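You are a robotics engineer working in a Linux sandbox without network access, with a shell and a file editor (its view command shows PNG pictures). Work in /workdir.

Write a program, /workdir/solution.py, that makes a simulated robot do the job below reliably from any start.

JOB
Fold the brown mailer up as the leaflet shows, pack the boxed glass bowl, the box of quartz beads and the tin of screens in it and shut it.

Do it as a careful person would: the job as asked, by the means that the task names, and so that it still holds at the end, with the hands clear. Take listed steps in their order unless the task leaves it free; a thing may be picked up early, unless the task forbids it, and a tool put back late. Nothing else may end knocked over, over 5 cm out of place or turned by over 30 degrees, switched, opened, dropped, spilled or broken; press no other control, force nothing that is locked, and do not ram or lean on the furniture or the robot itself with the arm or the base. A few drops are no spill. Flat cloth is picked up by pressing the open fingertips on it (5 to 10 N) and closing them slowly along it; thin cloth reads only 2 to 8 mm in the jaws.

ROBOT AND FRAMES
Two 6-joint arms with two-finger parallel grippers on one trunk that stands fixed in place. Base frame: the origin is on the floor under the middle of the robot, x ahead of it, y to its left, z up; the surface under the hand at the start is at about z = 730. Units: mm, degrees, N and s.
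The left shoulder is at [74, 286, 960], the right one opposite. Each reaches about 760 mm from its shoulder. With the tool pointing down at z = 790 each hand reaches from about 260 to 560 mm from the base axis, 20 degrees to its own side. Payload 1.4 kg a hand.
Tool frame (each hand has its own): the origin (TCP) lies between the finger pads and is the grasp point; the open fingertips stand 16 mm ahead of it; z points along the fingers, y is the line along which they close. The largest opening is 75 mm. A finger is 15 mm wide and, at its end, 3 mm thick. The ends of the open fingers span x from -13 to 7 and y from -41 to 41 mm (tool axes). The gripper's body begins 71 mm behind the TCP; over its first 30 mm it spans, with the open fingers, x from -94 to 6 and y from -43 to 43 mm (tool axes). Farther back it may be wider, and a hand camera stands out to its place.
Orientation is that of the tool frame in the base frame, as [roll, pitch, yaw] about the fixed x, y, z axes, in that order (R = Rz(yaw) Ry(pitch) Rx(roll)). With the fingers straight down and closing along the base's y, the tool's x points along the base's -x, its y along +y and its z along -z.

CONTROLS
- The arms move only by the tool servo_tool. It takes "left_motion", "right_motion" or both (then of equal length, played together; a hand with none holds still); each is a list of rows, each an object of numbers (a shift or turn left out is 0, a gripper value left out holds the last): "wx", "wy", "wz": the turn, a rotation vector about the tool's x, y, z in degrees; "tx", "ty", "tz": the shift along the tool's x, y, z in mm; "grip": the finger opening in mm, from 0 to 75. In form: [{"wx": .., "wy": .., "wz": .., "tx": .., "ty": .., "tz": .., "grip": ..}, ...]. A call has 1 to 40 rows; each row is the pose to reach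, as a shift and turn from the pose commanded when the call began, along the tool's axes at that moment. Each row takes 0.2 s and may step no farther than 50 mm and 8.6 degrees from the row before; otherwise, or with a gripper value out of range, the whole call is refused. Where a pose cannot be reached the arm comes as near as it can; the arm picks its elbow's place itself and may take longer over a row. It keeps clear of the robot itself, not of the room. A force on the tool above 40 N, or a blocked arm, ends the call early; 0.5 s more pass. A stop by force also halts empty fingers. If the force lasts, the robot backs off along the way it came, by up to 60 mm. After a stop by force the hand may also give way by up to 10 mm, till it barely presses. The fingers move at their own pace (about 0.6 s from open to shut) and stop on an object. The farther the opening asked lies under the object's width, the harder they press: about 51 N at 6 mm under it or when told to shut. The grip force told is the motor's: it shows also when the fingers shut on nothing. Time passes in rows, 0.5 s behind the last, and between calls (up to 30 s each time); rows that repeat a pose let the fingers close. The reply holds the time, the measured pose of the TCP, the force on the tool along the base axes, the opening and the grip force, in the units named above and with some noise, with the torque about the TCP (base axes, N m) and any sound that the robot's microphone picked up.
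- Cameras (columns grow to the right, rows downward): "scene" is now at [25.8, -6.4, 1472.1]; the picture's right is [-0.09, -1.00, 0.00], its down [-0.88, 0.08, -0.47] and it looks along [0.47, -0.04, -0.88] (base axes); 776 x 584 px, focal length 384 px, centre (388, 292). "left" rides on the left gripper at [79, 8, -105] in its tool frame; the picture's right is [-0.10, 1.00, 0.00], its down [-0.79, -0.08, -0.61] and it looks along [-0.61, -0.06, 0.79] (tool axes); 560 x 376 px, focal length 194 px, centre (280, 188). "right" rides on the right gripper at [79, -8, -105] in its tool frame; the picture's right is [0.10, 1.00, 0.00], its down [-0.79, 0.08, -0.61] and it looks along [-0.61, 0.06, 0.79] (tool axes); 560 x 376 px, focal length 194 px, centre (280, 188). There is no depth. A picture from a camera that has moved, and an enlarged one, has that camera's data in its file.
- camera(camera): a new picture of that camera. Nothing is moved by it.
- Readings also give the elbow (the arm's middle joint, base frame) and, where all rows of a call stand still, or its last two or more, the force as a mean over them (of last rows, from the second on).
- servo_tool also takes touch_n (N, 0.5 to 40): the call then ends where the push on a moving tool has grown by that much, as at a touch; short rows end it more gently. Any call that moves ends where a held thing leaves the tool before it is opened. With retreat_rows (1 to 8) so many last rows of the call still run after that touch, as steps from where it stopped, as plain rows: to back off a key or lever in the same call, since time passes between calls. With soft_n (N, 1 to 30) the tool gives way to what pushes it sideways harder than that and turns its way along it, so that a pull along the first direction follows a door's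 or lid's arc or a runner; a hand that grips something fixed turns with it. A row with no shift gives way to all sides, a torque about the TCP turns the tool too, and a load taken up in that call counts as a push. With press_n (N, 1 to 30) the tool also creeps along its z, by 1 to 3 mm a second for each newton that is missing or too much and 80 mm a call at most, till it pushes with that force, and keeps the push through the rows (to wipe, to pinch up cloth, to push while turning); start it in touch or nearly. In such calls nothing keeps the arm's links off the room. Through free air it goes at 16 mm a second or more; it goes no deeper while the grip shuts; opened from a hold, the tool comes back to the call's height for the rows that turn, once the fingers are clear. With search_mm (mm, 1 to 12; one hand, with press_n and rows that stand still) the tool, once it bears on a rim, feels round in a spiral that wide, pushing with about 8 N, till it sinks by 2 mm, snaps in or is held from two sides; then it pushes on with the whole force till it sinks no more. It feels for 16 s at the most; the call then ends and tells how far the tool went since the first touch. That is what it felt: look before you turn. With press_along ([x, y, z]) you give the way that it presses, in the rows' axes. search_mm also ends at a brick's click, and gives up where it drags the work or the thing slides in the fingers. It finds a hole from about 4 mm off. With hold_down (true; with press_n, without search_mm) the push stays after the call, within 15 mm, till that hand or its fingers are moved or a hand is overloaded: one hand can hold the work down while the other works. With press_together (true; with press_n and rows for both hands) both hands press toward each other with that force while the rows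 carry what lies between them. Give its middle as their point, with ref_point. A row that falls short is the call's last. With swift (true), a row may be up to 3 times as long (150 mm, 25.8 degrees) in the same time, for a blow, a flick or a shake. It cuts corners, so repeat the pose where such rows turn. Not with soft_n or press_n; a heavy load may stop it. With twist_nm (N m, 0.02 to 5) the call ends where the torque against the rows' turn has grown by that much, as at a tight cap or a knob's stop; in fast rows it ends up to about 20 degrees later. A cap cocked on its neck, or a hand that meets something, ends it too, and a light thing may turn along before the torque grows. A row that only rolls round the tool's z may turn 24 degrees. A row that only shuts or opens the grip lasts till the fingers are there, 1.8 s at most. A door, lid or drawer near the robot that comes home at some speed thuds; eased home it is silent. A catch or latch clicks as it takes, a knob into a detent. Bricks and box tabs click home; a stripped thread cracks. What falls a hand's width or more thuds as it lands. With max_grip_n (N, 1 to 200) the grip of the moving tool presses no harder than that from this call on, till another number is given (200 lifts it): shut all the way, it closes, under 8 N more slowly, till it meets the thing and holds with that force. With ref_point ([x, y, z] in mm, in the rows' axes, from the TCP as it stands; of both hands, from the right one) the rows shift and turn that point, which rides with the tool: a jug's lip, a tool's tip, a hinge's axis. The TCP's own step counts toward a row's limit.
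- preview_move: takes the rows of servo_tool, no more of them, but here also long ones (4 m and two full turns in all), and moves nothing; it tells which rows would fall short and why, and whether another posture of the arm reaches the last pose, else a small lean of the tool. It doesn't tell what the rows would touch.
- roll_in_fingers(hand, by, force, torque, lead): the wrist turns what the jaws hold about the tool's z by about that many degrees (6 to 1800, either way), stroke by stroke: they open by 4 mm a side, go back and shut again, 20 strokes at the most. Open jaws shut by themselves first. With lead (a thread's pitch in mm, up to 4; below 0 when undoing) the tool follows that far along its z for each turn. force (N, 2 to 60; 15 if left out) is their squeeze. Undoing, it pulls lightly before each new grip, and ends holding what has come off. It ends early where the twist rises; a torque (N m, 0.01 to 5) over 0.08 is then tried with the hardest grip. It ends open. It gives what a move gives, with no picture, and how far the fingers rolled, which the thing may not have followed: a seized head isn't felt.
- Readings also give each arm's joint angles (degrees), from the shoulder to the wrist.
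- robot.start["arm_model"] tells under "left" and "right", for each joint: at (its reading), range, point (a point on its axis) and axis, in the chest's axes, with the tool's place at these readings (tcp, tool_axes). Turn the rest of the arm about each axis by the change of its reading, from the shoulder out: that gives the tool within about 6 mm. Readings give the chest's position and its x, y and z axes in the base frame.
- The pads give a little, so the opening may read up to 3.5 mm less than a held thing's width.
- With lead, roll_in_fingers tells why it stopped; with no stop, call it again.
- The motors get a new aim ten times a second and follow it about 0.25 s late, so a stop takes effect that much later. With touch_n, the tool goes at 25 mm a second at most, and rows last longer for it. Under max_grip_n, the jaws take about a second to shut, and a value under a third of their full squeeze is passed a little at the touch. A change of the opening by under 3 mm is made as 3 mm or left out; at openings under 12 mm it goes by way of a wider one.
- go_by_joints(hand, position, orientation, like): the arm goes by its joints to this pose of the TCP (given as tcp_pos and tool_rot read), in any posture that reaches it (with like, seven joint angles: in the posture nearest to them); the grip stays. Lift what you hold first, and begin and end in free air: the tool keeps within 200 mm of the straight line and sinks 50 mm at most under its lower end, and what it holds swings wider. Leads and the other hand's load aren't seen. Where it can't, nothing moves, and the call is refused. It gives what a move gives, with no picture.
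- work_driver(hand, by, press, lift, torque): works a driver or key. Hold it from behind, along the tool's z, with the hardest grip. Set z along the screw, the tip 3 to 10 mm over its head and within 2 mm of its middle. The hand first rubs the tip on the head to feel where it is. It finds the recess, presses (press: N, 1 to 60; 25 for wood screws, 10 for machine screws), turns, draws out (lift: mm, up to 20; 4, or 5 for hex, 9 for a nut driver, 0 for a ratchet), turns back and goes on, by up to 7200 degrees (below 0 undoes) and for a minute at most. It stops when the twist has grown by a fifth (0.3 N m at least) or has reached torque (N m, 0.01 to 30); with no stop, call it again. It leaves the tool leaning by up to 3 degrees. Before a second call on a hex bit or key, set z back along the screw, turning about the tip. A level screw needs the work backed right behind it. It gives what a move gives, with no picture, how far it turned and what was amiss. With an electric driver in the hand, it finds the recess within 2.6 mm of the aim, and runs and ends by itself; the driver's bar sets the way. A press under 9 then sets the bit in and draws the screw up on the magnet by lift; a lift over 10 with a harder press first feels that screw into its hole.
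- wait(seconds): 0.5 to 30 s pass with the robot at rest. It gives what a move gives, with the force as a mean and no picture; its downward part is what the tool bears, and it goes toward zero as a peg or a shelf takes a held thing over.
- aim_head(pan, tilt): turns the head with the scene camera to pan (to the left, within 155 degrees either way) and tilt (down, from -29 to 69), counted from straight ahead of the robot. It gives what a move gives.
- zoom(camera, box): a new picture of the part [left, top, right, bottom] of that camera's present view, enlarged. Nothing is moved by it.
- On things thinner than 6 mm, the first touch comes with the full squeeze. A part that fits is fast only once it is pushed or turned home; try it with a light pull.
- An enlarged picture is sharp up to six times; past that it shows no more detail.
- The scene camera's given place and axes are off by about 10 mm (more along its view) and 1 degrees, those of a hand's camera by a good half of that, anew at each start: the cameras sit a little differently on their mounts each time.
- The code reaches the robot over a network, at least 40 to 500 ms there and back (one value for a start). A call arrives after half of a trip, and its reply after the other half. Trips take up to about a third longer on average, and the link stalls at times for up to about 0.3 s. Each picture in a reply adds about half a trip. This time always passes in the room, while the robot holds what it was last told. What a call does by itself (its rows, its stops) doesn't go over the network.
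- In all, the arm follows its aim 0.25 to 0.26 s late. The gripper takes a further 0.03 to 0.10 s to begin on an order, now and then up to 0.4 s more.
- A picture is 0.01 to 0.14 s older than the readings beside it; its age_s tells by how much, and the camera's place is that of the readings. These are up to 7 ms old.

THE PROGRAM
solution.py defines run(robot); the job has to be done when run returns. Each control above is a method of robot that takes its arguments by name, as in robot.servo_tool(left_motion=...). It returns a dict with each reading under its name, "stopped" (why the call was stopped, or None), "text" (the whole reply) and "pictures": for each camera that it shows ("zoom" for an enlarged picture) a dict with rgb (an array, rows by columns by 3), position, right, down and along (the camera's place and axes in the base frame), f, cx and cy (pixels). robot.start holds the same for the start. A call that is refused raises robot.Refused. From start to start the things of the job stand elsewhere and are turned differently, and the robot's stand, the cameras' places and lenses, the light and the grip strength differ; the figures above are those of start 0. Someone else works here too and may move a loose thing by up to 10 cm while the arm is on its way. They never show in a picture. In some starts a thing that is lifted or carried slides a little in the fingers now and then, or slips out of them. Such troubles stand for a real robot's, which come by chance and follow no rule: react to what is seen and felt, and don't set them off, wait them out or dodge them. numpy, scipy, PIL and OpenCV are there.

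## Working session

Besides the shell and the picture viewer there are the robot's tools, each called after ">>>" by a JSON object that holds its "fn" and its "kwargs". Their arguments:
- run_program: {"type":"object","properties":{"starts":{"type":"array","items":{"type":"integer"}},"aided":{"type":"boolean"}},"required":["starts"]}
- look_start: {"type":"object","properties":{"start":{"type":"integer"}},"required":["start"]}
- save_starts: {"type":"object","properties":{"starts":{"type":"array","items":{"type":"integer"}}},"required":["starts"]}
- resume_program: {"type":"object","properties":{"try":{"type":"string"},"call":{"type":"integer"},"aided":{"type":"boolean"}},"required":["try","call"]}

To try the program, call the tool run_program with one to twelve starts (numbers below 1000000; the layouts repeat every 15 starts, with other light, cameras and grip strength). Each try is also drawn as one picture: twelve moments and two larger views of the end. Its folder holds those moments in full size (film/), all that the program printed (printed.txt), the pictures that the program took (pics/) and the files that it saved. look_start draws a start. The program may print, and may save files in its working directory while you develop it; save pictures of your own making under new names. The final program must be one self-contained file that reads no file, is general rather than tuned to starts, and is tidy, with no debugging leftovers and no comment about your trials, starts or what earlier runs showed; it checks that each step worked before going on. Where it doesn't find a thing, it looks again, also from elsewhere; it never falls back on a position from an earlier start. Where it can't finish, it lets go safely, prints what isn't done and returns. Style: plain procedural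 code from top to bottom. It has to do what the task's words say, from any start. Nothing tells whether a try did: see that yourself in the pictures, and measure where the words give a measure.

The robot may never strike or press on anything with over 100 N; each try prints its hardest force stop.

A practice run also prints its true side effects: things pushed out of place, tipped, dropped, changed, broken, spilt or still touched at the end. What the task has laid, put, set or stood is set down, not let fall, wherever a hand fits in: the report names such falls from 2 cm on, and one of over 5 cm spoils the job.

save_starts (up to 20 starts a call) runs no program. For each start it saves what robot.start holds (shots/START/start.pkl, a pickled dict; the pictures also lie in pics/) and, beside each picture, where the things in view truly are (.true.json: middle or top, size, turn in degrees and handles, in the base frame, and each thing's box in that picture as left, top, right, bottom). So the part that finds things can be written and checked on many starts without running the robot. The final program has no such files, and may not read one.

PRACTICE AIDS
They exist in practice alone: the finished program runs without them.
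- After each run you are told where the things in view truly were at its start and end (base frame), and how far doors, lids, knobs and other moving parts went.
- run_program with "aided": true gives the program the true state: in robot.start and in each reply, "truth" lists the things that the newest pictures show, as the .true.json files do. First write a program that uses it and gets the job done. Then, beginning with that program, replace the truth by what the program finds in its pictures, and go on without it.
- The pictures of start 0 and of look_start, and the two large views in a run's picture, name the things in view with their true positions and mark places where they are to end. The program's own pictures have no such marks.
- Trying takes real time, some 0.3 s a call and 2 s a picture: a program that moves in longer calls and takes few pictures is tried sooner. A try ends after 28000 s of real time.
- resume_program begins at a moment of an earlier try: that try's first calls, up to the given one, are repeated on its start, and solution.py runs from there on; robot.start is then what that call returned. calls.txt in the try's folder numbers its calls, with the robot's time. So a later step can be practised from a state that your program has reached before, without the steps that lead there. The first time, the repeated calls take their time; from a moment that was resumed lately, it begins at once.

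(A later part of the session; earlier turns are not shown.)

```bash
cd /workdir; cat src/40_motion.py src/50_survey.py
```

```text
# ---------------------------------------------------------------------------------------------- moving

Pose = namedtuple('Pose', 'frame width tip force')  # `tip` is the point of the tool that pushes with `force`
LEVERS = vec(8, 8, 6, 4, 3.5, 2)  # about how many mm a degree of each joint moves the hand


def call(name, **arguments):
    try:
        reply = getattr(S.robot, name)(**arguments)
    except S.robot.Refused as refusal:
        raise Trouble(f'{name} was refused: {refusal}')
    if 'left_tcp_pos' in reply:
        S.reply = reply
    return reply


def wait(seconds):
    call('wait', seconds=seconds)


def take_reading_as_aim(hand):
    S.aim[hand] = arm_at(hand, read_joints(hand)).tool
    S.aim_exact[hand] = False


def renew_aim(hand):
    """Rows count from the pose last commanded; after a stop only an absolute move makes that known again."""
    T = S.aim[hand]
    call('go_by_joints', hand=hand, position=T[:3, 3].tolist(),
         orientation=Rotation.from_matrix(T[:3, :3]).as_euler('xyz', degrees=True).tolist())
    S.aim_exact[hand] = True


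def between(a, b, share):
    turn = rotation_vector(a[:3, :3].T @ b[:3, :3])
    return rigid(a[:3, :3] @ rotation(turn * share), a[:3, 3] + (b[:3, 3] - a[:3, 3]) * share)


def row_for(hand, T, width):
    change = inverse(S.aim[hand]) @ T
    values = [*change[:3, 3], *rotation_vector(change[:3, :3]), width]
    return dict(zip(('tx', 'ty', 'tz', 'wx', 'wy', 'wz', 'grip'), map(float, values)))


def play(paths, step=30, **options):
    """Takes one or both tools through their (commanded frame, opening) pairs, in rows of at most `step` mm."""
    rows, last = [], dict(S.aim)
    for stops in zip(*paths.values()):
        changes = [inverse(last[hand]) @ T for hand, (T, _) in zip(paths, stops)]
        count = int(max(max(np.linalg.norm(change[:3, 3]) / step, np.linalg.norm(rotation_vector(change[:3, :3])) / 8.2)
                        for change in changes)) + 1
        rows += [{hand: (between(last[hand], T, (i + 1) / count), width) for hand, (T, width) in zip(paths, stops)}
                 for i in range(count)]
        last.update({hand: T for hand, (T, _) in zip(paths, stops)})
    for first in range(0, len(rows), 40):
        batch = rows[first:first + 40]
        motions = {hand + '_motion': [row_for(hand, *row[hand]) for row in batch] for hand in paths}
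        reply = call('servo_tool', **motions, **options)
        S.aim.update({hand: batch[-1][hand][0] for hand in paths})
        if reply['stopped'] and 'held thing' not in reply['stopped']:
            for hand in HANDS:
                take_reading_as_aim(hand)
            raise Trouble(f'the arm was stopped: {reply["stopped"]}')
        if reply['stopped'] or any('hand out of reach' in key for key in reply):
            for hand in paths:
                take_reading_as_aim(hand)
            return


def lean(towards, tilt, camera):
    """Tool axes of a hand that leans by `tilt` towards a heading, with its camera at another heading."""
    R = rotation(heading(towards + 90) * tilt)
    return axes_from(-R[:, 2], R @ heading(camera))


def pose(R, point, width=0, force=None, tip=TIP):
    return Pose(rigid(R, vec(*point) - R @ tip), width, tip, force)


def shifted(p, shift, width=None):
    return Pose(rigid(shift=shift) @ p.frame, p.width if width is None else width, p.tip, None)


def drawn_back(p, distance):
    return shifted(p, -distance * p.frame[:3, 2])


def astride(panel, point, towards, flip, width, force=None, off=0):
    """The jaws on both faces of a panel, their tips at a point of it, the hand in its plane towards a heading."""
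    R = panel[:3, :3] @ axes_from(-heading(towards), flip * heading(towards + 90))
    return pose(R, put(panel, (*point, CARD / 2 + off)), width, force)


def ideal_joints(hand, p, box):
    """The joint readings at which the hand truly has this pose and pushes with its force."""
    error = S.error[hand]
    true = joints_of(hand, inverse(nudge(error[6:12], ARM_BASE[hand])) @ box @ p.frame)
    q = true - error[:6] - sag(arm_at(hand, true - error[:6] - sag(arm_at(hand, true))))
    if p.force is not None:
        arm = arm_at(hand, q)
        q = q + GIVE * torques(arm, put(arm.tool, p.tip), box[:3, :3] @ p.force)
    return q


def joints_for(hand, p, box=None):
    """Like ideal_joints, but within the joints' limits: the tip keeps its place, the hand leans otherwise."""
    q = ideal_joints(hand, p, S.box if box is None else box)
    if joint_room(q) > 2:
        return q
    goal = arm_at(hand, q).tool if q[2] > FOREARM_BEND + 5 else (S.box if box is None else box) @ p.frame

    def miss(joints):
        T = arm_at(hand, joints).tool
        return np.r_[put(T, p.tip) - put(goal, p.tip), .3 * rotation_vector(T[:3, :3] @ goal[:3, :3].T)]

    low, high = JOINT_LOW + 2, JOINT_HIGH - 2
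    return least_squares(miss, np.clip(q, low + .1, high - .1), bounds=(low, high), max_nfev=20).x


def command_for(hand, p, box=None):
    return arm_at(hand, joints_for(hand, p, box)).tool, p.width


def go(hand, *poses, step=30, **options):
    """Straight through these poses."""
    play({hand: [command_for(hand, p) for p in poses]}, step, **options)


def tool_now(hand):
    return inverse(S.box) @ true_arm(hand, read_joints(hand)).tool


def miss_of(hand, p):
    """How far the tip lies from where the pose would have it, in the box frame."""
    return put(tool_now(hand), p.tip) - put(p.frame, p.tip)


def leaflet_gap(points):
    """Distance from the leaflet, which leans back from its front edge."""
    x, y, z = put(inverse(S.leaflet.frame), points).T
    return np.max([(z * 193 - x * 265) / 328, -x, np.abs(y) - S.leaflet.width / 2, z - 265], axis=0)


def obstacle_tree(without=None):
    items = [item_dots(name, place) for name, place in S.items.items() if name != without]
    return cKDTree(np.vstack([mailer_dots(S.box, S.angles)] + items))


def spare_room(hand, q, width, tree, others):
    """What is left of the safety distances to things, table, leaflet, trunk, other arm and own upper arm."""
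    arm = true_arm(hand, q)
    balls = arm_balls(hand, arm, width)
    if S.carried and hand == 'right':
        balls = np.r_[[(*put(arm.tool, (0, y, 8)), 24) for y in (-14, 14)], balls]
    centres, radii = balls[:, :3], balls[:, 3]
    coarse = balls[(radii > 6) | (np.arange(len(balls)) % 4 == 0)]
    plate = np.hypot(np.maximum(centres[:, 0] - 150, 0), np.maximum(centres[:, 2] - 893, 0))
    mast = np.hypot(centres[:, 0], centres[:, 1]) - 60
    return np.minimum(40, [(tree.query(centres, distance_upper_bound=95)[0] - radii).min() - 16,
                           (centres[:, 2] - radii).min() - TABLE - 12,
                           (leaflet_gap(centres) - radii).min() - 22,
                           (np.minimum(plate, mast) - radii).min() - 16,
                           gap_between(coarse, others) - 22,
                           gap_between(coarse[coarse[:, 3] < 15], upper_arm_balls(arm)) - 18])


def find_way(hand, start, goal, width):
    """Joint angles to pass on the shortest clear way, from a road map that grows until it has one."""
    tree, others = obstacle_tree(S.carried), present_balls(OTHER[hand])
    ends = [(q, spare_room(hand, q, width, tree, others)) for q in (start, goal)]

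    def clear(q):
        allowed = np.minimum(0, np.min([room + .2 * np.linalg.norm((q - end) * LEVERS) for end, room in ends], axis=0))
        return joint_room(q) > 1 and (spare_room(hand, q, width, tree, others) > allowed - 2).all()

    @functools.lru_cache(None)
    def passable(i, j):
        count = int(np.linalg.norm((nodes[i] - nodes[j]) * LEVERS) / 14) + 2
        order = sorted(range(1, count), key=lambda k: -(k & -k))
        return all(clear(nodes[i] + (nodes[j] - nodes[i]) * k / count) for k in order)

    random = np.random.default_rng(len(S.angles))
    nodes, blocked = [start, goal], set()
    for spread in (0, 30, 50, 70, 90, 110, 130):
        for _ in range(24 if spread else 0):
            share = random.choice([0, 1, random.uniform()])
            T = arm_at(hand, start + (goal - start) * share + random.normal(size=6) * spread / 12).tool
            shift = random.normal(size=3) * spread * .6 + random.uniform() * spread * (UP - T[:3, 2]) * .8
            q = joints_of(hand, rigid(shift=shift) @ T)
            if joint_room(q) > 4 and clear(q):
                nodes.append(q)
        lengths = cdist(np.array(nodes) * LEVERS, np.array(nodes) * LEVERS) + 60
        while True:
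            for i, j in blocked:
                lengths[i, j] = lengths[j, i] = 0
            previous = dijkstra(lengths, indices=1, return_predecessors=True)[1]
            if previous[0] < 0:
                break
            way = [0]
            while way[-1] != 1:
                way.append(previous[way[-1]])
            bad = next((leg for leg in zip(way, way[1:]) if not passable(*sorted(leg))), None)
            if bad is None:
                return [nodes[i] for i in way]
            blocked.add(bad)
    raise Trouble(f'no clear way for the {hand} hand')


def swing(hand, way, width):
    """Along a way of joint angles, slowing down at each corner."""
    targets = []
    for a, b in zip(way, way[1:]):
        count = int(max(np.linalg.norm((b - a) * LEVERS) / 48, np.abs(b - a).max() / 7)) + 1
        shares = np.r_[np.arange(.5, count), count - .15, count] / count
        targets += [(arm_at(hand, a + (b - a) * share).tool, width) for share in shares]
    play({hand: targets}, 48)


def travel(hand, p):
    """To a pose by a way that keeps clear of everything known."""
    start = np.clip(joints_of(hand, S.aim[hand]), JOINT_LOW + 1.5, JOINT_HIGH - 1.5)
    swing(hand, find_way(hand, start, joints_for(hand, p), max(p.width, jaws(hand) * bool(S.carried))), p.width)


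def standby_pose(hand):
    s = SIDE[hand]
    return pose(lean(s * 90, 10, s * 120), (-30, s * 235, 160))


def stand_by(*hands):
    """Beside the mailer, where the hands hide nothing of it and their cameras see it from both sides."""
    for hand in hands or HANDS:
        travel(hand, standby_pose(hand))
        if not S.aim_exact[hand]:
            renew_aim(hand)


def parked(hand):
    """Far to the side and high up, out of the head camera's view."""
    return rigid(lean(0, 0, SIDE[hand] * 130), (250, SIDE[hand] * 520, 1000))


def park(hand):
    travel(hand, Pose(inverse(S.box) @ parked(hand), 0, TIP, None))


# ---------------------------------------------------------------------------------------------- pictures

MAP_STEP, MAP_CORNER, MAP_SIZE = 3, vec(120, -720), (310, 500)
Leaflet = namedtuple('Leaflet', 'frame width')


def given_camera(picture):
    return rigid(np.array([picture['right'], picture['down'], picture['along']]).T, picture['position'])


def develop(picture, camera):
    """A picture with its colours balanced on the mat and sorted into card and mat."""
    rgb = cv2.GaussianBlur(picture['rgb'].astype('f4'), (0, 0), .8) + 4
    red, blue = np.log(rgb[..., 0] / rgb[..., 1]), np.log(rgb[..., 2] / rgb[..., 1])
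    green = (red < -.12) & (red > -.42) & (blue < -.02) & (blue > -.35)
    if green.mean() > .01:
        red_cast, blue_cast = np.median(red[green]) + .23, np.median(blue[green]) + .14
        rgb = rgb / np.exp([red_cast, 0, blue_cast]).astype('f4')
        red, blue = red - red_cast, blue - blue_cast
    return SimpleNamespace(rgb=rgb, red=red, blue=blue, camera=camera, given=given_camera(picture), f=picture['f'],
                           centre=vec(picture['cx'], picture['cy']) - .5,
                           card=((red > .08) & (blue < -.12) & (blue > -.62)).astype('f4'),
                           mat=((red < -.12) & (red > -.45) & (blue < 0)).astype('f4'))


def project(view, points, camera=None):
    camera = view.camera if camera is None else camera
    local = (np.asarray(points, float) - camera[:3, 3]) @ camera[:3, :3]
    return local[..., :2] / np.maximum(local[..., 2:], 1) * view.f + view.centre


def back_project(view, pixels, z):
    rays = np.insert((np.asarray(pixels, float) - view.centre) / view.f, 2, 1, axis=-1) @ view.camera[:3, :3].T
    return view.camera[:3, 3] + rays * (z - view.camera[2, 3]) / rays[..., 2:]


def sample(image, pixels, outside=0):
    return map_coordinates(image, [pixels[..., 1], pixels[..., 0]], order=1, cval=outside)


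def scene_view():
    picture = call('camera', camera='scene')['pictures']['scene']
    S.overview = develop(picture, S.scene_error @ given_camera(picture))
    return S.overview


def close_view(points):
    """An enlarged picture of the head camera that holds these points."""
    pixels = project(S.overview, points, S.scene_error @ S.overview.given)
    size = vec(*S.overview.card.shape[::-1])
    span = size * np.clip((np.ptp(pixels, axis=0) / size).max(), 1 / 6, 1)
    corner = np.clip((pixels.min(axis=0) + pixels.max(axis=0) - span) / 2, 0, size - span)
    picture = call('zoom', camera='scene', box=[*map(float, corner), *map(float, corner + span)])['pictures']['zoom']
    return develop(picture, S.scene_error @ given_camera(picture))


def hand_picture(hand, picture):
    view = develop(picture, None)
    view.joints = read_joints(hand)
    view.mount = inverse(arm_at(hand, view.joints).tool) @ view.given
    view.camera = true_arm(hand, view.joints).tool @ view.mount @ nudge(S.error[hand][12:])
    return view


def hand_view(hand):
    wait(.5)
    return hand_picture(hand, call('camera', camera=hand)['pictures'][hand])


def table_map(view, image):
    """The image as seen from straight above: rows go along x, columns along y."""
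    cells = np.indices(MAP_SIZE).transpose(1, 2, 0) * MAP_STEP + MAP_CORNER
    return sample(image, project(view, np.insert(cells, 2, TABLE, axis=-1)))


def map_points(mask):
    return np.float32(np.argwhere(mask) * MAP_STEP + MAP_CORNER)


def largest_patch(mask):
    count, labels, stats, _ = cv2.connectedComponentsWithStats(mask.astype('u1'))
    return labels == 1 + stats[1:, cv2.CC_STAT_AREA].argmax() if count > 1 else mask


def opened(mask, size):
    return cv2.morphologyEx(mask.astype('u1'), cv2.MORPH_OPEN, np.ones((size, size), 'u1')) > 0


# ---------------------------------------------------------------------------------------------- the room

def find_table(view):
    mat = opened(table_map(view, view.mat) > .5, 3)
    if mat.sum() * MAP_STEP ** 2 < 1e5:
        raise Trouble('the table is not in view')
    return cv2.boxPoints(cv2.minAreaRect(map_points(mat)))


def find_leaflet(view):
    """The large pale sheet on the table; its frame lies at the middle of its front edge."""
    brightness = view.rgb[..., 1]
    pale = (brightness > 1.35 * np.median(brightness[view.mat > 0])) & (np.abs(view.red) < .09)
    table = np.zeros(MAP_SIZE, 'u1')
    cv2.fillPoly(table, [np.int32((S.table - MAP_CORNER) / MAP_STEP)[:, ::-1]], 1)
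    mask = (table_map(view, pale.astype('f4')) > .5) & (cv2.erode(table, np.ones((9, 9), 'u1')) > 0)
    patch = largest_patch(cv2.morphologyEx(mask.astype('u1'), cv2.MORPH_CLOSE, np.ones((3, 3), 'u1')))
    if patch.sum() * MAP_STEP ** 2 < 8e3:
        raise Trouble('the leaflet is not in view')
    points = map_points(patch)
    foot = max((((points @ heading(a)[:2] < (points @ heading(a)[:2]).min() + 9).sum(), a) for a in range(-40, 41)))[1]
    along = put(inverse(on_table(0, 0, foot)), np.insert(points, 2, TABLE, axis=1))
    edge = along[along[:, 0] < along[:, 0].min() + 25]
    left, width = edge[:, 1].max() + MAP_STEP, max(420, np.ptp(edge[:, 1]))
    return Leaflet(on_table(0, 0, foot) @ rigid(shift=(edge[:, 0].min() - MAP_STEP, left - width / 2, 0)), width)


def find_blank(view):
    """Slides the blank's shape over the table, turned every way."""
    evidence = cv2.resize(table_map(view, view.card - view.mat), None, fx=.5, fy=.5, interpolation=cv2.INTER_AREA)
    step, reach = 2 * MAP_STEP, 60
    evidence = cv2.copyMakeBorder(evidence, reach, reach, reach, reach, cv2.BORDER_CONSTANT)
    best = (-np.inf,)
    for yaw in range(-180, 180, 2):
        shape = np.zeros((2 * reach + 1,) * 2, 'u1')
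        for panel in PANELS.values():
            corners = np.array(panel.outline) @ rotation((0, 0, yaw))[:2, :2].T / step + reach
            cv2.fillPoly(shape, [np.int32(corners[:, ::-1] * 16)], 1, shift=4)
        template = 2 * np.float32(shape) - cv2.dilate(shape, np.ones((7, 7), 'u1'))
        _, score, _, (column, row) = cv2.minMaxLoc(cv2.matchTemplate(evidence, template, cv2.TM_CCORR))
        best = max(best, (score / np.abs(template).sum(), row, column, yaw))
    if best[0] < .4:
        raise Trouble('the flat mailer is not in view')
    return on_table(*(vec(*best[1:3]) * step + MAP_CORNER + MAP_STEP / 2), best[3])


def picture_normals(view, points, along, outward, camera=None):
    """Where edge points lie in the picture, and the edges' outward normals there."""
    pixels = project(view, points, camera)
    tangent = project(view, points + along, camera) - pixels
    normals = tangent[:, ::-1] * (1, -1) / (np.linalg.norm(tangent, axis=1, keepdims=True) + 1e-9)
    return pixels, normals * np.sign(((project(view, points + outward, camera) - pixels) * normals).sum(1))[:, None]


def card_ends(view, pixels, normals, reach):
    """How far along each normal card gives way to the mat, and whether it does."""
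    offsets = np.arange(-reach - 3, reach + 3.01, .5)
    line = pixels[:, None] + offsets[:, None] * normals[:, None]
    warmth = sample(view.rgb[..., 0] - view.rgb[..., 2], line, np.nan)
    fall = np.nan_to_num(warmth[:, :-2] - warmth[:, 2:])
    i, each = fall[:, 5:-5].argmax(axis=1) + 5, np.arange(len(pixels))
    a, b, c = fall[each, i - 1], fall[each, i], fall[each, i + 1]
    red = sample(view.red, line)
    found = ((b > 3) & (b >= a) & (b >= c) & (red[each, i - 5] > .03)
             & (red[each, np.minimum(i + 8, len(offsets) - 1)] < -.1))
    return offsets[i + 1] + .25 * (a - c) / np.minimum(a - 2 * b + c, -1e-3), found


def camera_from_blank(view, reaches=(14, 9, 6, 3, 3)):
    """The camera's pose as the flat blank's outline tells it, or None where too little of that is seen."""
    points, outward = put(S.box, OUTLINE), OUTLINE_NORMALS @ S.box[:3, :3].T
    along = np.cross(outward, UP)

    def agreement(camera):
        inside, outside = project(view, points - 6 * outward, camera), project(view, points + 6 * outward, camera)
        return (sample(view.card, inside) * sample(view.mat, outside)).sum()

    camera = max((view.camera @ rigid(rotation(turn)) for turn in itertools.product((0, -3, 3, -6, 6), repeat=3)),
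                 key=agreement)
    middle = points.mean(axis=0)
    for reach in reaches:
        pixels, normals = picture_normals(view, points, along, outward, camera)
        offsets, found = card_ends(view, pixels, normals, reach)
        found &= (points - camera[:3, 3]) @ camera[:3, 2] > 20
        if found.sum() < 60:
            return None
        targets = (pixels + offsets[:, None] * normals)[found]

        def misses(change):
            seen = project(view, points[found], nudge(change, middle) @ camera)
            return np.r_[((seen - targets) * normals[found]).sum(axis=1), change * .01]

        fit = least_squares(misses, np.zeros(6), loss='cauchy', f_scale=reach / 6)
        camera = nudge(fit.x, middle) @ camera
    good = np.abs(fit.fun[:-6]) < 1 + view.f / 1500
    return camera if good.sum() > 110 and good.mean() > .7 else None
```

```bash
cd /workdir; cat src/55_calib.py src/60_look.py
```

```text
# ---------------------------------------------------------------------------------------------- calibration

ERROR_SPREAD = vec(1, 1, 1, 2, 2, 3, 6, 6, 4, .7, 1, .7, 4, 4, 8, 1, 1, 1)
SEEN_TIP = vec(5.5, 0, 16)  # the point of the shut fingers that stands highest in the hand's picture


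def tip_pixel(views):
    """Where the shut fingertips end in a hand's pictures, or None if they never stood before card."""
    u, v = project(views[0], SEEN_TIP, views[0].mount).astype(int)
    warmth = np.max([view.rgb[..., 0] - view.rgb[..., 2] for view in views], axis=0)[v - 35:v + 35, u - 25:u + 25]
    warmth = cv2.resize(warmth, None, fx=8, fy=8, interpolation=cv2.INTER_CUBIC)
    behind, finger = np.median(warmth[:80]), np.percentile(warmth[-80:], 10)
    patch = largest_patch(warmth < (behind + finger) / 2)
    top = patch.any(axis=1).argmax()
    if behind - finger < 15 or not 100 < top < 460:
        return None
    return vec(u - 25 + (np.nonzero(patch[top + 8:top + 32])[1].mean() + .5) / 8 - .5, v - 35 + top / 8 - .5)


def fit_errors():
    """Fits both arms' errors, and the head camera's place beside them, to the hands' pictures of the blank."""
    tips = {hand: tip_pixel(views) if len(views) > 3 else None for hand, views in S.views.items()}
    middle = S.box[:3, 3]

    def world_change(values):
        return nudge(vec(values[0], values[1], 0, 0, 0, values[2]), middle)

    @functools.lru_cache(16)
    def hand_misses(hand, values):
        error = S.error[hand] = vec(*values[3:])
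        misses = [error / ERROR_SPREAD * .6]
        for view in S.views[hand]:
            tool = true_arm(hand, view.joints).tool
            change = world_change(values) @ view.camera @ inverse(tool @ view.mount @ nudge(error[12:]))
            misses += [put(change, put(tool, TIP)) - put(tool, TIP), 5 * rotation_vector(change[:3, :3])]
        if tips[hand] is not None:
            view = S.views[hand][0]
            misses.append((project(view, SEEN_TIP, view.mount @ nudge(error[12:])) - tips[hand]) * (2, 1.5))
        return np.concatenate(misses)

    def all_misses(values):
        return np.r_[values[:3] / (40, 40, 3), hand_misses('left', tuple(values[:21])),
                     hand_misses('right', (*values[:3], *values[21:]))]

    values = least_squares(all_misses, np.r_[0, 0, 0, S.error['left'], S.error['right']], loss='soft_l1',
                           max_nfev=10).x
    S.error = {'left': values[3:21], 'right': values[21:]}
    change = world_change(values)
    for view in S.views['left'] + S.views['right']:
        view.camera = change @ view.camera
    S.scene_error, S.box = change @ S.scene_error, change @ S.box
    S.table = put(change, np.insert(S.table, 2, 0, axis=1))[:, :2]
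    S.leaflet = Leaflet(change @ S.leaflet.frame, S.leaflet.width)
    S.items = {name: place_of(change @ on_table(*place)) for name, place in S.items.items()}


def viewpoints(hand, lowest):
    """Poses, with their joint angles, from which the hand's camera sees much of the blank."""
    random = np.random.default_rng(len(S.views[hand]))
    tree, others, view = obstacle_tree(), present_balls(OTHER[hand]), S.start_view[hand]
    found = []
    for _ in range(4000):
        point = vec(*random.uniform((-200, -330), (200, 200)), lowest + random.uniform(0, 70))
        p = pose(lean(random.uniform(0, 360), random.uniform(0, 55), random.uniform(0, 360)), point)
        if joint_room(joints_of(hand, S.box @ p.frame)) < 12:
            continue
        camera = p.frame @ view.mount
        pixels = project(view, OUTLINE, camera)
        seen = (np.abs(pixels - view.centre) < view.centre - 15).all(axis=1)
        seen &= (pixels[:, 1] < view.centre[1] + np.abs(pixels[:, 0] - view.centre[0]) - 40)
        seen &= np.linalg.norm(OUTLINE - camera[:3, 3], axis=1) < lowest + 350
        q = joints_for(hand, p)
        if seen.sum() > 210 and spare_room(hand, q, 0, tree, others).min() > lowest / 6:
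            found.append((p, q))
        if len(found) == 40:
            break
    return found


def view_blank(hand, count, lowest):
    """Adds pictures of the flat blank from postures as unlike each other as can be."""
    choices, goal = viewpoints(hand, lowest), len(S.views[hand]) + count
    for _ in range(3):
        taken, tour = [view.joints for view in S.views[hand]], []
        while choices and len(taken) < goal:
            distances = cdist([q for _, q in choices], taken or [read_joints(hand)]).min(axis=1)
            tour.append(choices.pop(distances.argmax() if taken else distances.argmin()))
            taken.append(tour[-1][1])
        while tour:
            travel(hand, tour.pop(cdist([q for _, q in tour], [read_joints(hand)]).argmin())[0])
            view = hand_view(hand)
            view.camera = camera_from_blank(view)
            if view.camera is not None:
                S.views[hand].append(view)
    if not S.views[hand]:
        raise Trouble(f"the {hand} hand's camera does not find the blank")
    fit_errors()


def survey():
    """Finds the table, the leaflet and the flat blank, and sets the head camera right by the blank."""
    for hand in HANDS:
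        swing(hand, [read_joints(hand), joints_of(hand, parked(hand))], 0)
        renew_aim(hand)
    for pan, tilt in ((4, 58), (16, 54), (-8, 62)):
        call('aim_head', pan=pan, tilt=tilt)
        try:
            S.scene_error = np.eye(4)
            view = scene_view()
            S.box = find_blank(view)
            close = close_view(put(S.box, OUTLINE * 1.15))
            camera = camera_from_blank(close, (20, 12, 6, 4, 4))
            if camera is None:
                continue
            S.scene_error = camera @ inverse(close.given)
            view.camera = S.scene_error @ view.given
            S.table = find_table(view)
            S.leaflet = find_leaflet(view)
            return
        except Trouble:
            continue
    raise Trouble('the flat mailer and its leaflet were not found')


def calibrate(count):
    for hand in HANDS:
        if not S.views[hand]:
            view_blank(hand, 1, 130)
        view_blank(hand, count, 35)
        stand_by(hand)


# ---------------------------------------------------------------------------------------------- watching the mailer

def cut_edges():
    """For each panel, points on the middle of its cut edges and their normals."""
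    edges = {}
    for name, panel in PANELS.items():
        points, normals = border(panel.outline, 4)
        free = depth_in_blank(points + normals * .6) < 0
        edges[name] = np.insert(points[free], 2, CARD / 2, axis=1), np.insert(normals[free], 2, 0, axis=1)
    return edges


CUT_EDGES = cut_edges()
PANEL_SOLIDS = {name: np.array([(*p, z) for z in (0, CARD) for p in panel.outline]) for name, panel in PANELS.items()}
PANEL_BOUNDS = np.array([(np.min(p.outline, axis=0), np.max(p.outline, axis=0)) for p in PANELS.values()])
DEGREES_PER_MM = {'back': .35, 'lid': .45, 'left outer': .6, 'right outer': .6}


def arms_in(view):
    mask = np.zeros(view.card.shape, 'u1')
    for hand in HANDS:
        balls = present_balls(hand)
        depths = (balls[:, :3] - view.camera[:3, 3]) @ view.camera[:3, 2]
        for pixel, depth, radius in zip(project(view, balls[:, :3]), depths, balls[:, 3]):
            if depth > 45 and np.abs(pixel).max() < 5000:
                cv2.circle(mask, (int(pixel[0]), int(pixel[1])), int((radius * 1.15 + 3) * view.f / depth), 1, -1)
    return mask > 0


def weigh(view):
    """Adds to a view how much each pixel speaks for card, and for one of its dark, fluted cut edges."""
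    view.scale = np.linalg.norm(S.box[:3, 3] - view.camera[:3, 3]) / view.f
    brightness = view.rgb[..., 0]
    evidence = np.clip((view.red + .02) / .1, -1, 1)
    evidence[(view.red > -.12) & ((view.blue > -.1) | (view.blue < -.7))] = -.3
    view.open = ~arms_in(view)
    view.evidence = evidence * np.where(view.open | (view.card + view.mat > 0), 1, 0).astype('f4')
    kernel = np.ones((2 * round(3 / view.scale) + 1,) * 2, 'u1')
    around = cv2.morphologyEx(brightness, cv2.MORPH_CLOSE, kernel)
    fluted = np.clip((1 - brightness / around) / .3, 0, 1) * (cv2.blur(view.card, kernel.shape) > .3)
    view.fluted = (cv2.GaussianBlur(fluted, (0, 0), 1 / view.scale) - .15) * view.open
    return view


def silhouette(view, frames):
    mask = np.zeros(view.card.shape, 'u1')
    for name, T in frames.items():
        corners = np.int32(np.clip(project(view, put(T, PANEL_SOLIDS[name])), -4000, 4000) * 16)
        cv2.fillConvexPoly(mask, cv2.convexHull(corners), 1, shift=4)
    return mask


def edge_support(view, frames):
    """The length of the cut edges in sight that the picture bears out, less the length that it doesn't."""
    points = np.vstack([put(T, CUT_EDGES[name][0]) for name, T in frames.items()])
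    normals = np.vstack([CUT_EDGES[name][1] @ T[:3, :3].T for name, T in frames.items()])
    eye = view.camera[:3, 3]
    facing = np.clip(((eye - points) * normals).sum(axis=1) / np.linalg.norm(eye - points, axis=1) / .3, 0, 1)
    points, facing = points[facing > 0], facing[facing > 0]
    stack = np.array(list(frames.values()))
    local = (np.r_[[eye], points] - stack[:, None, :3, 3]) @ stack[:, :3, :3] - (0, 0, CARD / 2)
    eyes, local = local[:, :1], local[:, 1:]
    crossing = local + (eyes - local) * (local[..., 2:] / (local[..., 2:] - eyes[..., 2:] + 1e-9))
    hidden = ((local[..., 2] * eyes[..., 2] < 0) & (np.abs(local[..., 2]) > 1)
              & ((crossing[..., :2] > PANEL_BOUNDS[:, :1]) & (crossing[..., :2] < PANEL_BOUNDS[:, 1:])).all(axis=2))
    return 4 * (sample(view.fluted, project(view, points)) * facing)[~hidden.any(axis=0)].sum()


def likeness(views, state):
    box = on_table(state['x'], state['y'], state['yaw'])
    frames = {name: box @ T for name, T in fold(state).items()}
    total = 0
    for view in views:
        mask = silhouette(view, frames)
        total += cv2.mean(view.evidence, mask)[0] * cv2.countNonZero(mask) * view.scale ** 2
        total += 8 * edge_support(view, frames)
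    return total


def fit_mailer(views, free, guesses):
    """Moves the model until it is most like the views. `guesses` are sets of angles to try besides the known ones."""
    state = {**S.angles, **dict(zip(('x', 'y', 'yaw'), place_of(S.box)))}
    scales = {'x': 1, 'y': 1, 'yaw': .35, **{name: DEGREES_PER_MM.get(name, 1) for name in free}}

    def merit(trial):
        return likeness(views, trial) - sum(np.hypot(1, trial[name] - S.angles[name]) for name in free) * .7

    def climb(state, names, steps):
        best = merit(state)
        for step in steps:
            for _ in range(6):
                before = best
                for name, sign in itertools.product(names, (1, -1)):
                    trial = {**state, name: state[name] + sign * step * scales[name]}
                    value = merit(trial)
                    if value > best:
                        state, best = trial, value
                if best == before:
                    break
        return state

    for names, steps in ((['x', 'y', 'yaw'] + [name for name in free if name in ('front', 'back')], (18, 6, 2)),
                         (list(scales), (3, 1.2, .5))):
        state = climb(max([state] + [{**state, **guess} for guess in guesses], key=merit), names, steps)
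    return state


def misfit(view):
    """The share of the model's outline that holds mat in the view."""
    mask = silhouette(view, {name: S.box @ T for name, T in fold(S.angles).items()})
    rim = (cv2.erode(mask, np.ones((5, 5), 'u1')) > cv2.erode(mask, np.ones((25, 25), 'u1'))) & view.open
    return 1 - view.card[rim].mean() if rim.sum() > 1000 else 1


def angles_between(name, low, high):
    return [{name: angle} for angle in np.arange(low, high + .1, 2.5)]


def look(guesses=(), hands=()):
    """Finds where the mailer lies and how far its loose panels stand, from a new picture."""
    free = sorted(S.loose | {name for guess in guesses for name in guess})
    for margin in (35, 130, 260):
        before = S.box
        dots = np.vstack([mailer_dots(S.box, {**S.angles, **guess})[::15] for guess in [{}, *guesses[::8]]])
        views = [close_view(np.r_[dots + (margin, margin, 0), dots - (margin, margin, 0)])]
        views = [weigh(view) for view in views + [hand_view(hand) for hand in hands]]
        state = fit_mailer(views, free, guesses)
        S.box = on_table(state['x'], state['y'], state['yaw'])
        S.angles.update({name: state[name] for name in free})
        if misfit(views[0]) < .2 and np.linalg.norm((S.box - before)[:, 3]) < margin:
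            return
    raise Trouble('the mailer does not look as it should')


# ---------------------------------------------------------------------------------------------- the three things

def item_colour(view, name):
    if name == 'boxed glass bowl':
        return (view.red > .1) & (view.blue > .3)
    if name == 'box of quartz beads':
        return (view.red < -.55) & (view.blue > -.12)
    return (view.blue < -.75) & (view.red > -.15)


def item_in(view, name, near=None):
    """An item's place (x, y, yaw) by its coloured sides and white label, or None."""
    item = ITEMS[name]
    colour = item_colour(view, name)
    pixels = np.argwhere(colour)[:, ::-1]
    points = back_project(view, pixels, TABLE + item.height * .7)
    low, high = S.table.min(axis=0) - 20, S.table.max(axis=0) + 20
    keep = ((points[:, :2] > low) & (points[:, :2] < high)).all(axis=1) & (leaflet_gap(points) > 5)
    if near is not None:
        keep &= np.linalg.norm(points[:, :2] - near[:2], axis=1) < 170
    pixels, points = pixels[keep], points[keep]
    if len(points) < 12:
        return None
    some = points[::len(points) // 200 + 1]
    together = np.linalg.norm(points - some[(cdist(some, some) < 45).sum(axis=1).argmax()], axis=1) < 75
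    hull = np.zeros(colour.shape, 'u1')
    cv2.fillConvexPoly(hull, cv2.convexHull(np.int32(pixels[together])), 1)
    pale = (hull > 0) & ~colour & (view.rgb.min(axis=2) > .6 * np.percentile(view.rgb.min(axis=2)[hull > 0], 97))
    label = largest_patch(pale & (np.abs(view.red) < .2) & (np.abs(view.blue) < .35))
    if label.sum() > .15 * hull.sum():
        face = back_project(view, np.argwhere(label)[:, ::-1], TABLE + item.height)
    else:
        face = back_project(view, pixels[together], TABLE + item.height / 2)
    (x, y), (a, b), yaw = cv2.minAreaRect(np.float32(face[:, :2]))
    return vec(x, y, wrap(yaw if a > b else yaw + 90, 180)) if .5 < max(a, b) / item.length < 1.5 else None


def table_view():
    return close_view(np.insert(S.table, 2, TABLE, axis=1))


def find_item(name):
    """Looks for an item where it lay, then all over the table, then with the hands out of the way."""
    for attempt in range(3):
        if attempt == 2:
            for hand in HANDS:
                park(hand)
        near = S.items.get(name) if attempt == 0 else item_in(table_view(), name)
        if near is not None:
            place = item_in(close_view(vec(*near[:2], TABLE) + [(110, 110, 0), (-110, -110, 0)]), name, near)
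            if place is not None:
                S.items[name] = place
                return place
    raise Trouble(f'the {name} is not in sight')
```

```bash
cd /workdir; sed -n 1,330p src/70_steps.py
```

```text
# ---------------------------------------------------------------------------------------------- holds and grips

def fingertip(point, towards, tilt, camera):
    """Shut fingers with their lowest corner at a point."""
    R = lean(towards, tilt, camera)
    return pose(R, point, tip=vec(.5 - 5 * np.clip(R[2, 0] * 10, -1, 1), -2 * np.clip(R[2, 1] * 10, -1, 1), 16))


def pushing(p, *force):
    return p._replace(force=vec(*force))


def hold_down(hand, p, weight):
    travel(hand, shifted(p, (0, 0, 67)))
    go(hand, shifted(p, (0, 0, 9)), p)
    go(hand, pushing(p, 0, 0, -weight), step=5)


def lift_off(hand, p, height=67):
    go(hand, shifted(p, (0, 0, 2)), shifted(p, (0, 0, 7)), step=6)
    go(hand, shifted(p, (0, 0, height)))


def floor_hold(hand, y):
    s = SIDE[hand]
    return fingertip((-10, s * y, CARD), s * 122, 24, s * 92)


def check_grip(hand, what):
    if jaws(hand) < .8:
        raise Trouble(f'the {hand} hand missed the {what}')


def lid_grip(back, width, hand_angle=None, tipped=np.eye(4)):
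    """The left hand on the lid's left edge, with the back wall at an angle."""
    R = astride(fold({'back': hand_angle or back})['lid'], (0, 0), 40, -1, width).frame[:3, :3]
    return pose(tipped[:3, :3] @ R, put(tipped, on_panel('lid', {'back': back}, (205, 84), -CARD / 2)), width)


def take_lid(back):
    now = S.angles['back']
    back = max(back, now)
    travel('left', shifted(lid_grip(now, 50, back), (0, 70, 20)))
    go('left', lid_grip(now, 50, back))
    go('left', lid_grip(now, 30, back), lid_grip(back - 2, 20, back), *[lid_grip(back, 0)] * 3, step=8)
    check_grip('left', 'lid')
    return back


def leave_lid(back):
    go('left', *[lid_grip(back, width, max(back, 86)) for width in (0, 20, 45, 45)])
    go('left', shifted(lid_grip(back, 45, max(back, 86)), (0, 70, 20)))


def wall_grip(hand, width, rise=0):
    """The jaws over a side wall from above."""
    return pose(lean(180, 16, 180), (-28, SIDE[hand] * 94.7, 24 + rise), width)


def tuck_grip(hand, tuck, width):
    s = SIDE[hand]
    return astride(fold({**S.angles, 'tuck': tuck})['tuck'], (279, s * 60), s * 55, -s, width)


def take_tuck(hand):
    p = tuck_grip(hand, S.angles['tuck'], 40)
    travel(hand, drawn_back(p, 62))
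    go(hand, p)
    go(hand, *[p._replace(width=0)] * 3)
    check_grip(hand, 'tuck flap')


def leave_tuck(hand, tuck):
    p = tuck_grip(hand, tuck, 30)
    go(hand, p, p, p, drawn_back(p, 60))


# ---------------------------------------------------------------------------------------------- placing the mailer

def places_between(start, goal, count):
    return [on_table(*place) for place in np.linspace(start, goal, count)]


def working_place(y):
    """The mailer square to the robot, on the table and short of the leaflet."""
    def cost(x):
        box = on_table(x, y, 0)
        overhang = 14 - depth_in(S.table, put(box, [(-75, 0, 0)]))[0]
        crowding = 45 - leaflet_gap(mailer_dots(box, {'back': 78, 'left outer': 90, 'right outer': 90})[::9]).min()
        return abs(x - 400) + 9 * max(0, overhang) + 3 * max(0, crowding)

    return vec(min(range(370, 451, 5), key=cost), y, 0)


def prising_room(place):
    """Above 0 where both hands can raise the back wall of the blank that lies so."""
    box = on_table(*place)
    pushes = [pushing(wing_push(a), *WING_PUSH * push) for a, push in ((0, 0), (33, 7), (80, 3), (135, 1))]
    return min(leaflet_gap(put(box, OUTLINE[::3])).min() - 12,
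               depth_in(S.table, put(box, [(-28, -70, 0), (235, 120, 0)])).min() - 20,
               min(joint_room(ideal_joints('left', p, box)) for p in pushes) - 5,
               joint_room(ideal_joints('right', BLANK_HOLD, box)) - 7,
               place[0] - 325, place[1] - 95, 2 * (place[2] + 8), 2 * (36 - place[2]))


def prising_place():
    now = place_of(S.box)
    least_gap = min(12, leaflet_gap(put(S.box, OUTLINE)).min() - 3)
    places = [vec(*p) for p in itertools.product(range(340, 451, 10), range(120, 281, 15), {now[2], *range(0, 31, 6)})]
    places.sort(key=lambda p: np.linalg.norm((p - (362, 150, 8)) * (1, .5, 2)) + np.linalg.norm(p - now) / 3
                + 60 * (p[2] != now[2]))
    for wanted in (9, 5, 1):
        for place in places:
            if prising_room(place) > wanted and all(leaflet_gap(put(box, OUTLINE[::3])).min() > least_gap
                                                    for box in places_between(now, place, 8)):
                return place
    raise Trouble('there is no room to raise the back wall')


def slide_presses(hand, spots, width, boxes):
    """Upright fingers on those spots of the blank that the hand can follow over the table."""
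    tree, found = cKDTree([(0, 0, 0)]), []
    for spot in spots:
        if depth_in(S.table, [put(box, (*spot, 0)) for box in boxes]).min() > 12 + width / 2:
            poses = [pose(lean(0, 0, camera), (*spot, CARD), width) for camera in range(0, 360, 20)]
            for p in poses:
                joints = [ideal_joints(hand, p, box) for box in boxes]
                room = min(map(joint_room, joints))
                if room > 4 and all(spare_room(hand, q, width, tree, np.zeros((1, 4)))[2:].min() > 0 for q in joints):
                    found.append((room, p, [arm_balls(hand, true_arm(hand, q), width)[::4] for q in joints]))
    return found


def slide_blank():
    """Presses on the flat blank and slides it: with the left hand to shift it, with both hands to turn it."""
    now, goal = place_of(S.box), prising_place()
    presses, weight = None, 8
    if abs(goal[2] - now[2]) > 3:
        boxes, spots = places_between(now, goal, 3), [(-20, 130), (-20, 195), (-95, 60), (-95, 122), (93, 60)]
        pairs = [(min(np.linalg.norm((a.frame - b.frame)[:, 3]), 270) / 8 + min(room, other, 15), a, b)
                 for room, a, left in slide_presses('left', spots, 0, boxes)
                 for other, b, right in slide_presses('right', np.multiply(spots, (1, -1)), 0, boxes)[::2]
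                 if np.linalg.norm((a.frame - b.frame)[:, 3]) > 170 and min(map(gap_between, left, right)) > 45]
        presses = pairs and dict(zip(HANDS, max(pairs, key=lambda pair: pair[0])[1:]))
    if not presses:
        goal[2], weight = now[2], 12
        choices = slide_presses('left', [(20, 0), (-20, 50), (93, 30)], 75, places_between(now, goal, 3))
        if not choices:
            raise Trouble('the blank is out of reach')
        presses = {'left': max(choices, key=lambda choice: choice[0])[1]}
        park('right')
    for hand, p in presses.items():
        travel(hand, shifted(p, (0, 0, 35)))
        go(hand, shifted(p, (0, 0, 7)), pushing(p, 0, 0, -weight), step=7)
    boxes, paths = places_between(now, goal, 12), {hand: [] for hand in presses}
    for (hand, p), (box, after) in itertools.product(presses.items(), zip(boxes, boxes[1:])):
        way = after[:3, :3].T @ unit(put(after @ p.frame, TIP) - put(box @ p.frame, TIP))
        paths[hand].append(command_for(hand, pushing(p, *weight * (.85 * way - UP)), after))
    play(paths, 7)
    S.box = boxes[-1]
    for hand, p in presses.items():
        go(hand, pushing(p, 0, 0, -weight / 2), shifted(p, (0, 0, 5)), shifted(p, (0, 0, 35)), step=7)


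def carry(goal, back, end_back):
    """Draws the mailer over the table by its lid."""
    boxes = places_between(place_of(S.box), goal, 8)
    play({'left': [command_for('left', pushing(lid_grip(angle, 0), 0, 0, -1.5), box)
                   for angle, box in zip(np.linspace(back, end_back, 8), boxes)]}, 12)
    S.box = boxes[-1]


def move_mailer(goal):
    back = take_lid(76)
    carry(goal, back, back)
    leave_lid(back)


def lies_at(goal):
    return np.linalg.norm((place_of(S.box) - goal) / (20, 24, 7)) < 1


# ---------------------------------------------------------------------------------------------- walls and ears

WING_PUSH = vec(-.945, -.326, 0)  # square to the far edge of the lid's left wing
BLANK_HOLD = fingertip((-28, -70, CARD), -124, 52, -57)


def wing_push(back, gap=0, rise=0):
    """The left fingertips against the far edge of the lid's left wing."""
    point = on_panel('left wing', {'back': back}, (227, 115), -CARD / 2) - WING_PUSH * (2.5 + gap)
    towards = ramp(back, 35, 134, 80, 90)
    return pose(lean(towards, ramp(back, 35, 27, 135, 38), towards), point + UP * (rise - 1.5), tip=vec(7, 0, 16))


def prise_lid():
    """Lifts the lid by friction on its edge until the back wall's crease gives, so that a finger fits under it."""
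    travel('left', wing_push(0, 7, 40))
    go('left', wing_push(0, 7, 8), pushing(wing_push(0, 7), 0, 0, -4), step=12)
    go('right', pushing(BLANK_HOLD, *-3.5 * WING_PUSH - 12 * UP), step=6)
    go('left', pushing(wing_push(0), *7 * WING_PUSH - 3 * UP), step=5)
    for low, high in ((0, 11), (11, 33)):
        go('left', *[pushing(wing_push(a), *7 * WING_PUSH) for a in np.linspace(low, high, 5)[1:]], step=3)
        if miss_of('left', wing_push(high)) @ WING_PUSH > 14:
            go('left', wing_push(high, 0, 10), wing_push(high, 12, 10), wing_push(0, 12, 20))
            return False
    wait(3)
    go('left', *[wing_push(a, ramp(a, 16, 8, 33, 0)) for a in np.linspace(33, 0, 7)[:-1]], wing_push(0, 8, 1))
    return True


def raise_back_wall():
    def push(a):
        return pushing(wing_push(a, 0, -15), *WING_PUSH * ramp(a, 30, 6, 60, 3, 135, 1.3) - UP * ramp(a, 90, 0, 135, 1.3))

    hold_down('right', BLANK_HOLD, 12)
    start = max(6, S.angles['back'] - 9)
    if S.angles['back'] > 9:
        travel('left', shifted(wing_push(start, 12, -12), (10, 50, 15)))
        go('left', wing_push(start, 12, -12))
    if S.angles['back'] > 9 or any(prise_lid() for _ in range(3)):
        go('right', pushing(BLANK_HOLD, 0, 0, -12))
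        go('left', push(start), step=5)
        go('left', *map(push, np.arange(start + 3, 135, 4)), step=10)
        wait(9)
        go('left', *[wing_push(a, 0, -15) for a in range(130, 60, -10)], shifted(wing_push(70, 5), (10, 70, 20)))
        S.angles['back'] = 80
    lift_off('right', BLANK_HOLD)


def break_front_crease(goal):
    """Holds the front wall flat and tips the rest of the mailer over it, so that the wall then stands off the table."""
    def tipping(a):
        return lid_grip(ramp(a, 0, 84, 40, 70), 0, tipped=turn_about(vec(-61.5, 0, CARD / 2), (0, -a, 0)))

    carry(goal, take_lid(76), 84)
    look()
    hold = fingertip((-73, -10, CARD), -125, 45, -110)
    hold_down('right', hold, 12)
    go('left', *[pushing(tipping(a), *rotation((0, -a, 0)) @ (-1, 0, 2.5)) for a in np.linspace(3, 50, 14)], step=7)
    wait(7)
    go('left', tipping(40), tipping(32), tipping(26), step=9)
    lift_off('right', hold, 12)
    go('right', shifted(hold, (-30, -70, 72)))
    go('left', tipping(16), tipping(8), tipping(0), step=9)
    leave_lid(82)
    S.angles['front'] = 18


def raise_front_wall():
    start = S.angles['front']

    def push(a, gap=0, rise=0):
        lap = ramp(a, 20, min(20, 63 * sind(start) - 5), 90, 11)
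        under_edge = on_panel('front', {'front': a}, (-124.3, -62)) + (-2.5 - gap, 0, rise - lap)
        on_face = on_panel('front', {'front': a}, (-111, -62), 1.5 + gap)
        return pose(lean(-118, 34, -85), under_edge + (on_face - under_edge) * ramp(a, 90, 0, 120, 1), tip=vec(7, 0, 16))

    def pressing(a):
        return pushing(push(a), ramp(a, 20, 3, 45, 4, 90, 4, 130, 3, 146, 4), 0,
                       ramp(a, 20, 1.5, 90, 0, 130, -4, 146, -12))

    hold = fingertip((7, -9, CARD), 124, 28, 150)
    travel('right', push(start, 12, 70))
    hold_down('left', hold, 13)
    go('right', push(start, 12, 20), push(start, 12))
    go('right', *map(pressing, np.r_[np.arange(start, 130, 6), 132, 135, 138, 141, 144, 147, 150]), step=4)
    wait(11)
    go('right', *map(push, range(140, 70, -10)), push(75, 10), shifted(push(75, 10), (0, -30, 50)), step=12)
    S.angles['front'] = 85
    stand_by('right')
    lift_off('left', hold)


def fold_ears(hand):
    """Pushes those ears of one side in that still stand out, well past square because they spring back."""
    s, hold = SIDE[hand], floor_hold(OTHER[hand], 20)
    leans = {'front': ((95, 54, 120), (92, 50, 110), (88, 45, 100)), 'back': ((95, 55, 140), (95, 52, 100), (105, 50, 85))}

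    def push(wall, a, gap=0, force=0):
        name = f'{hand} {wall} ear'
        towards, tilt, camera = [np.interp(a, (0, 65, 130), values) for values in zip(*leans[wall])]
        angles = {**S.angles, name: a}
        normal = fold(angles)[name][:3, 2]
        point = on_panel(name, angles, (75 if wall == 'back' else -74, s * ramp(a, 0, 142, 130, 136)), 3)
        return pose(lean(s * towards, tilt, s * camera), point - gap * unit(normal * (1, 1, 0)), force=normal * force)

    hold_down(OTHER[hand], hold, 13)
    for wall in ('front', 'back'):
        start = S.angles[f'{hand} {wall} ear']
        if start < 66:
            travel(hand, shifted(push(wall, start, 15), (0, s * 60, 50)))
            go(hand, push(wall, start, 15))
            go(hand, *[push(wall, a, 0, 2) for a in np.linspace(start, 145, 14)], step=6)
            wait(5)
            go(hand, *[push(wall, a) for a in (125, 105, 85, 65)], push(wall, 55, 7))
            go(hand, shifted(push(wall, 55, 7), (0, s * 70, 50)))
            S.angles[f'{hand} {wall} ear'] = 80
    lift_off(OTHER[hand], hold)


# ---------------------------------------------------------------------------------------------- side walls

def break_side_crease(hand):
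    """Holds one side wall flat and tips the mailer over it by its front wall."""
    s, other, front = SIDE[hand], OTHER[hand], S.angles['front']

    def grip(a, wall, width):
        tipped = turn_about(vec(0, s * 98, CARD / 2), (-s * a, 0, 0))
        point = on_panel('front', {'front': wall}, (-102, -s * 55), -CARD / 2)
        return pose(tipped[:3, :3] @ lean(-s * 90, 44, -s * 90), put(tipped, point), width)

    hold, clear = fingertip((-10, s * 128, CARD), s * 92, 52, s * 160), shifted(grip(0, front, 36), (0, -s * 40, 50))
    hold_down(hand, hold, 11)
    travel(other, clear)
    go(other, grip(0, front, 36))
    go(other, grip(0, front + 3, 20), *[grip(0, 85, 0)] * 3)
    check_grip(other, 'front wall')
    go(other, *[pushing(grip(a, 85, 0), *rotation((-s * a, 0, 0)) @ (0, s, 1.5)) for a in range(3, 37, 3)], step=7)
    wait(5)
    go(other, *[grip(a, 85, 0) for a in (30, 22, 16)], step=9)
    lift_off(hand, hold, 22)
    go(hand, shifted(hold, (0, s * 60, 82)))
    go(other, grip(8, 85, 0), grip(0, 85, 0), grip(0, front + 3, 20), *[grip(0, front, 36)] * 2, step=9)
    go(other, clear)
    S.angles[f'{hand} outer'] = 16


def side_angles(hand, outer, roll):
    return {f'{hand} outer': outer, f'{hand} top': roll / 2, f'{hand} inner': roll / 2}
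```

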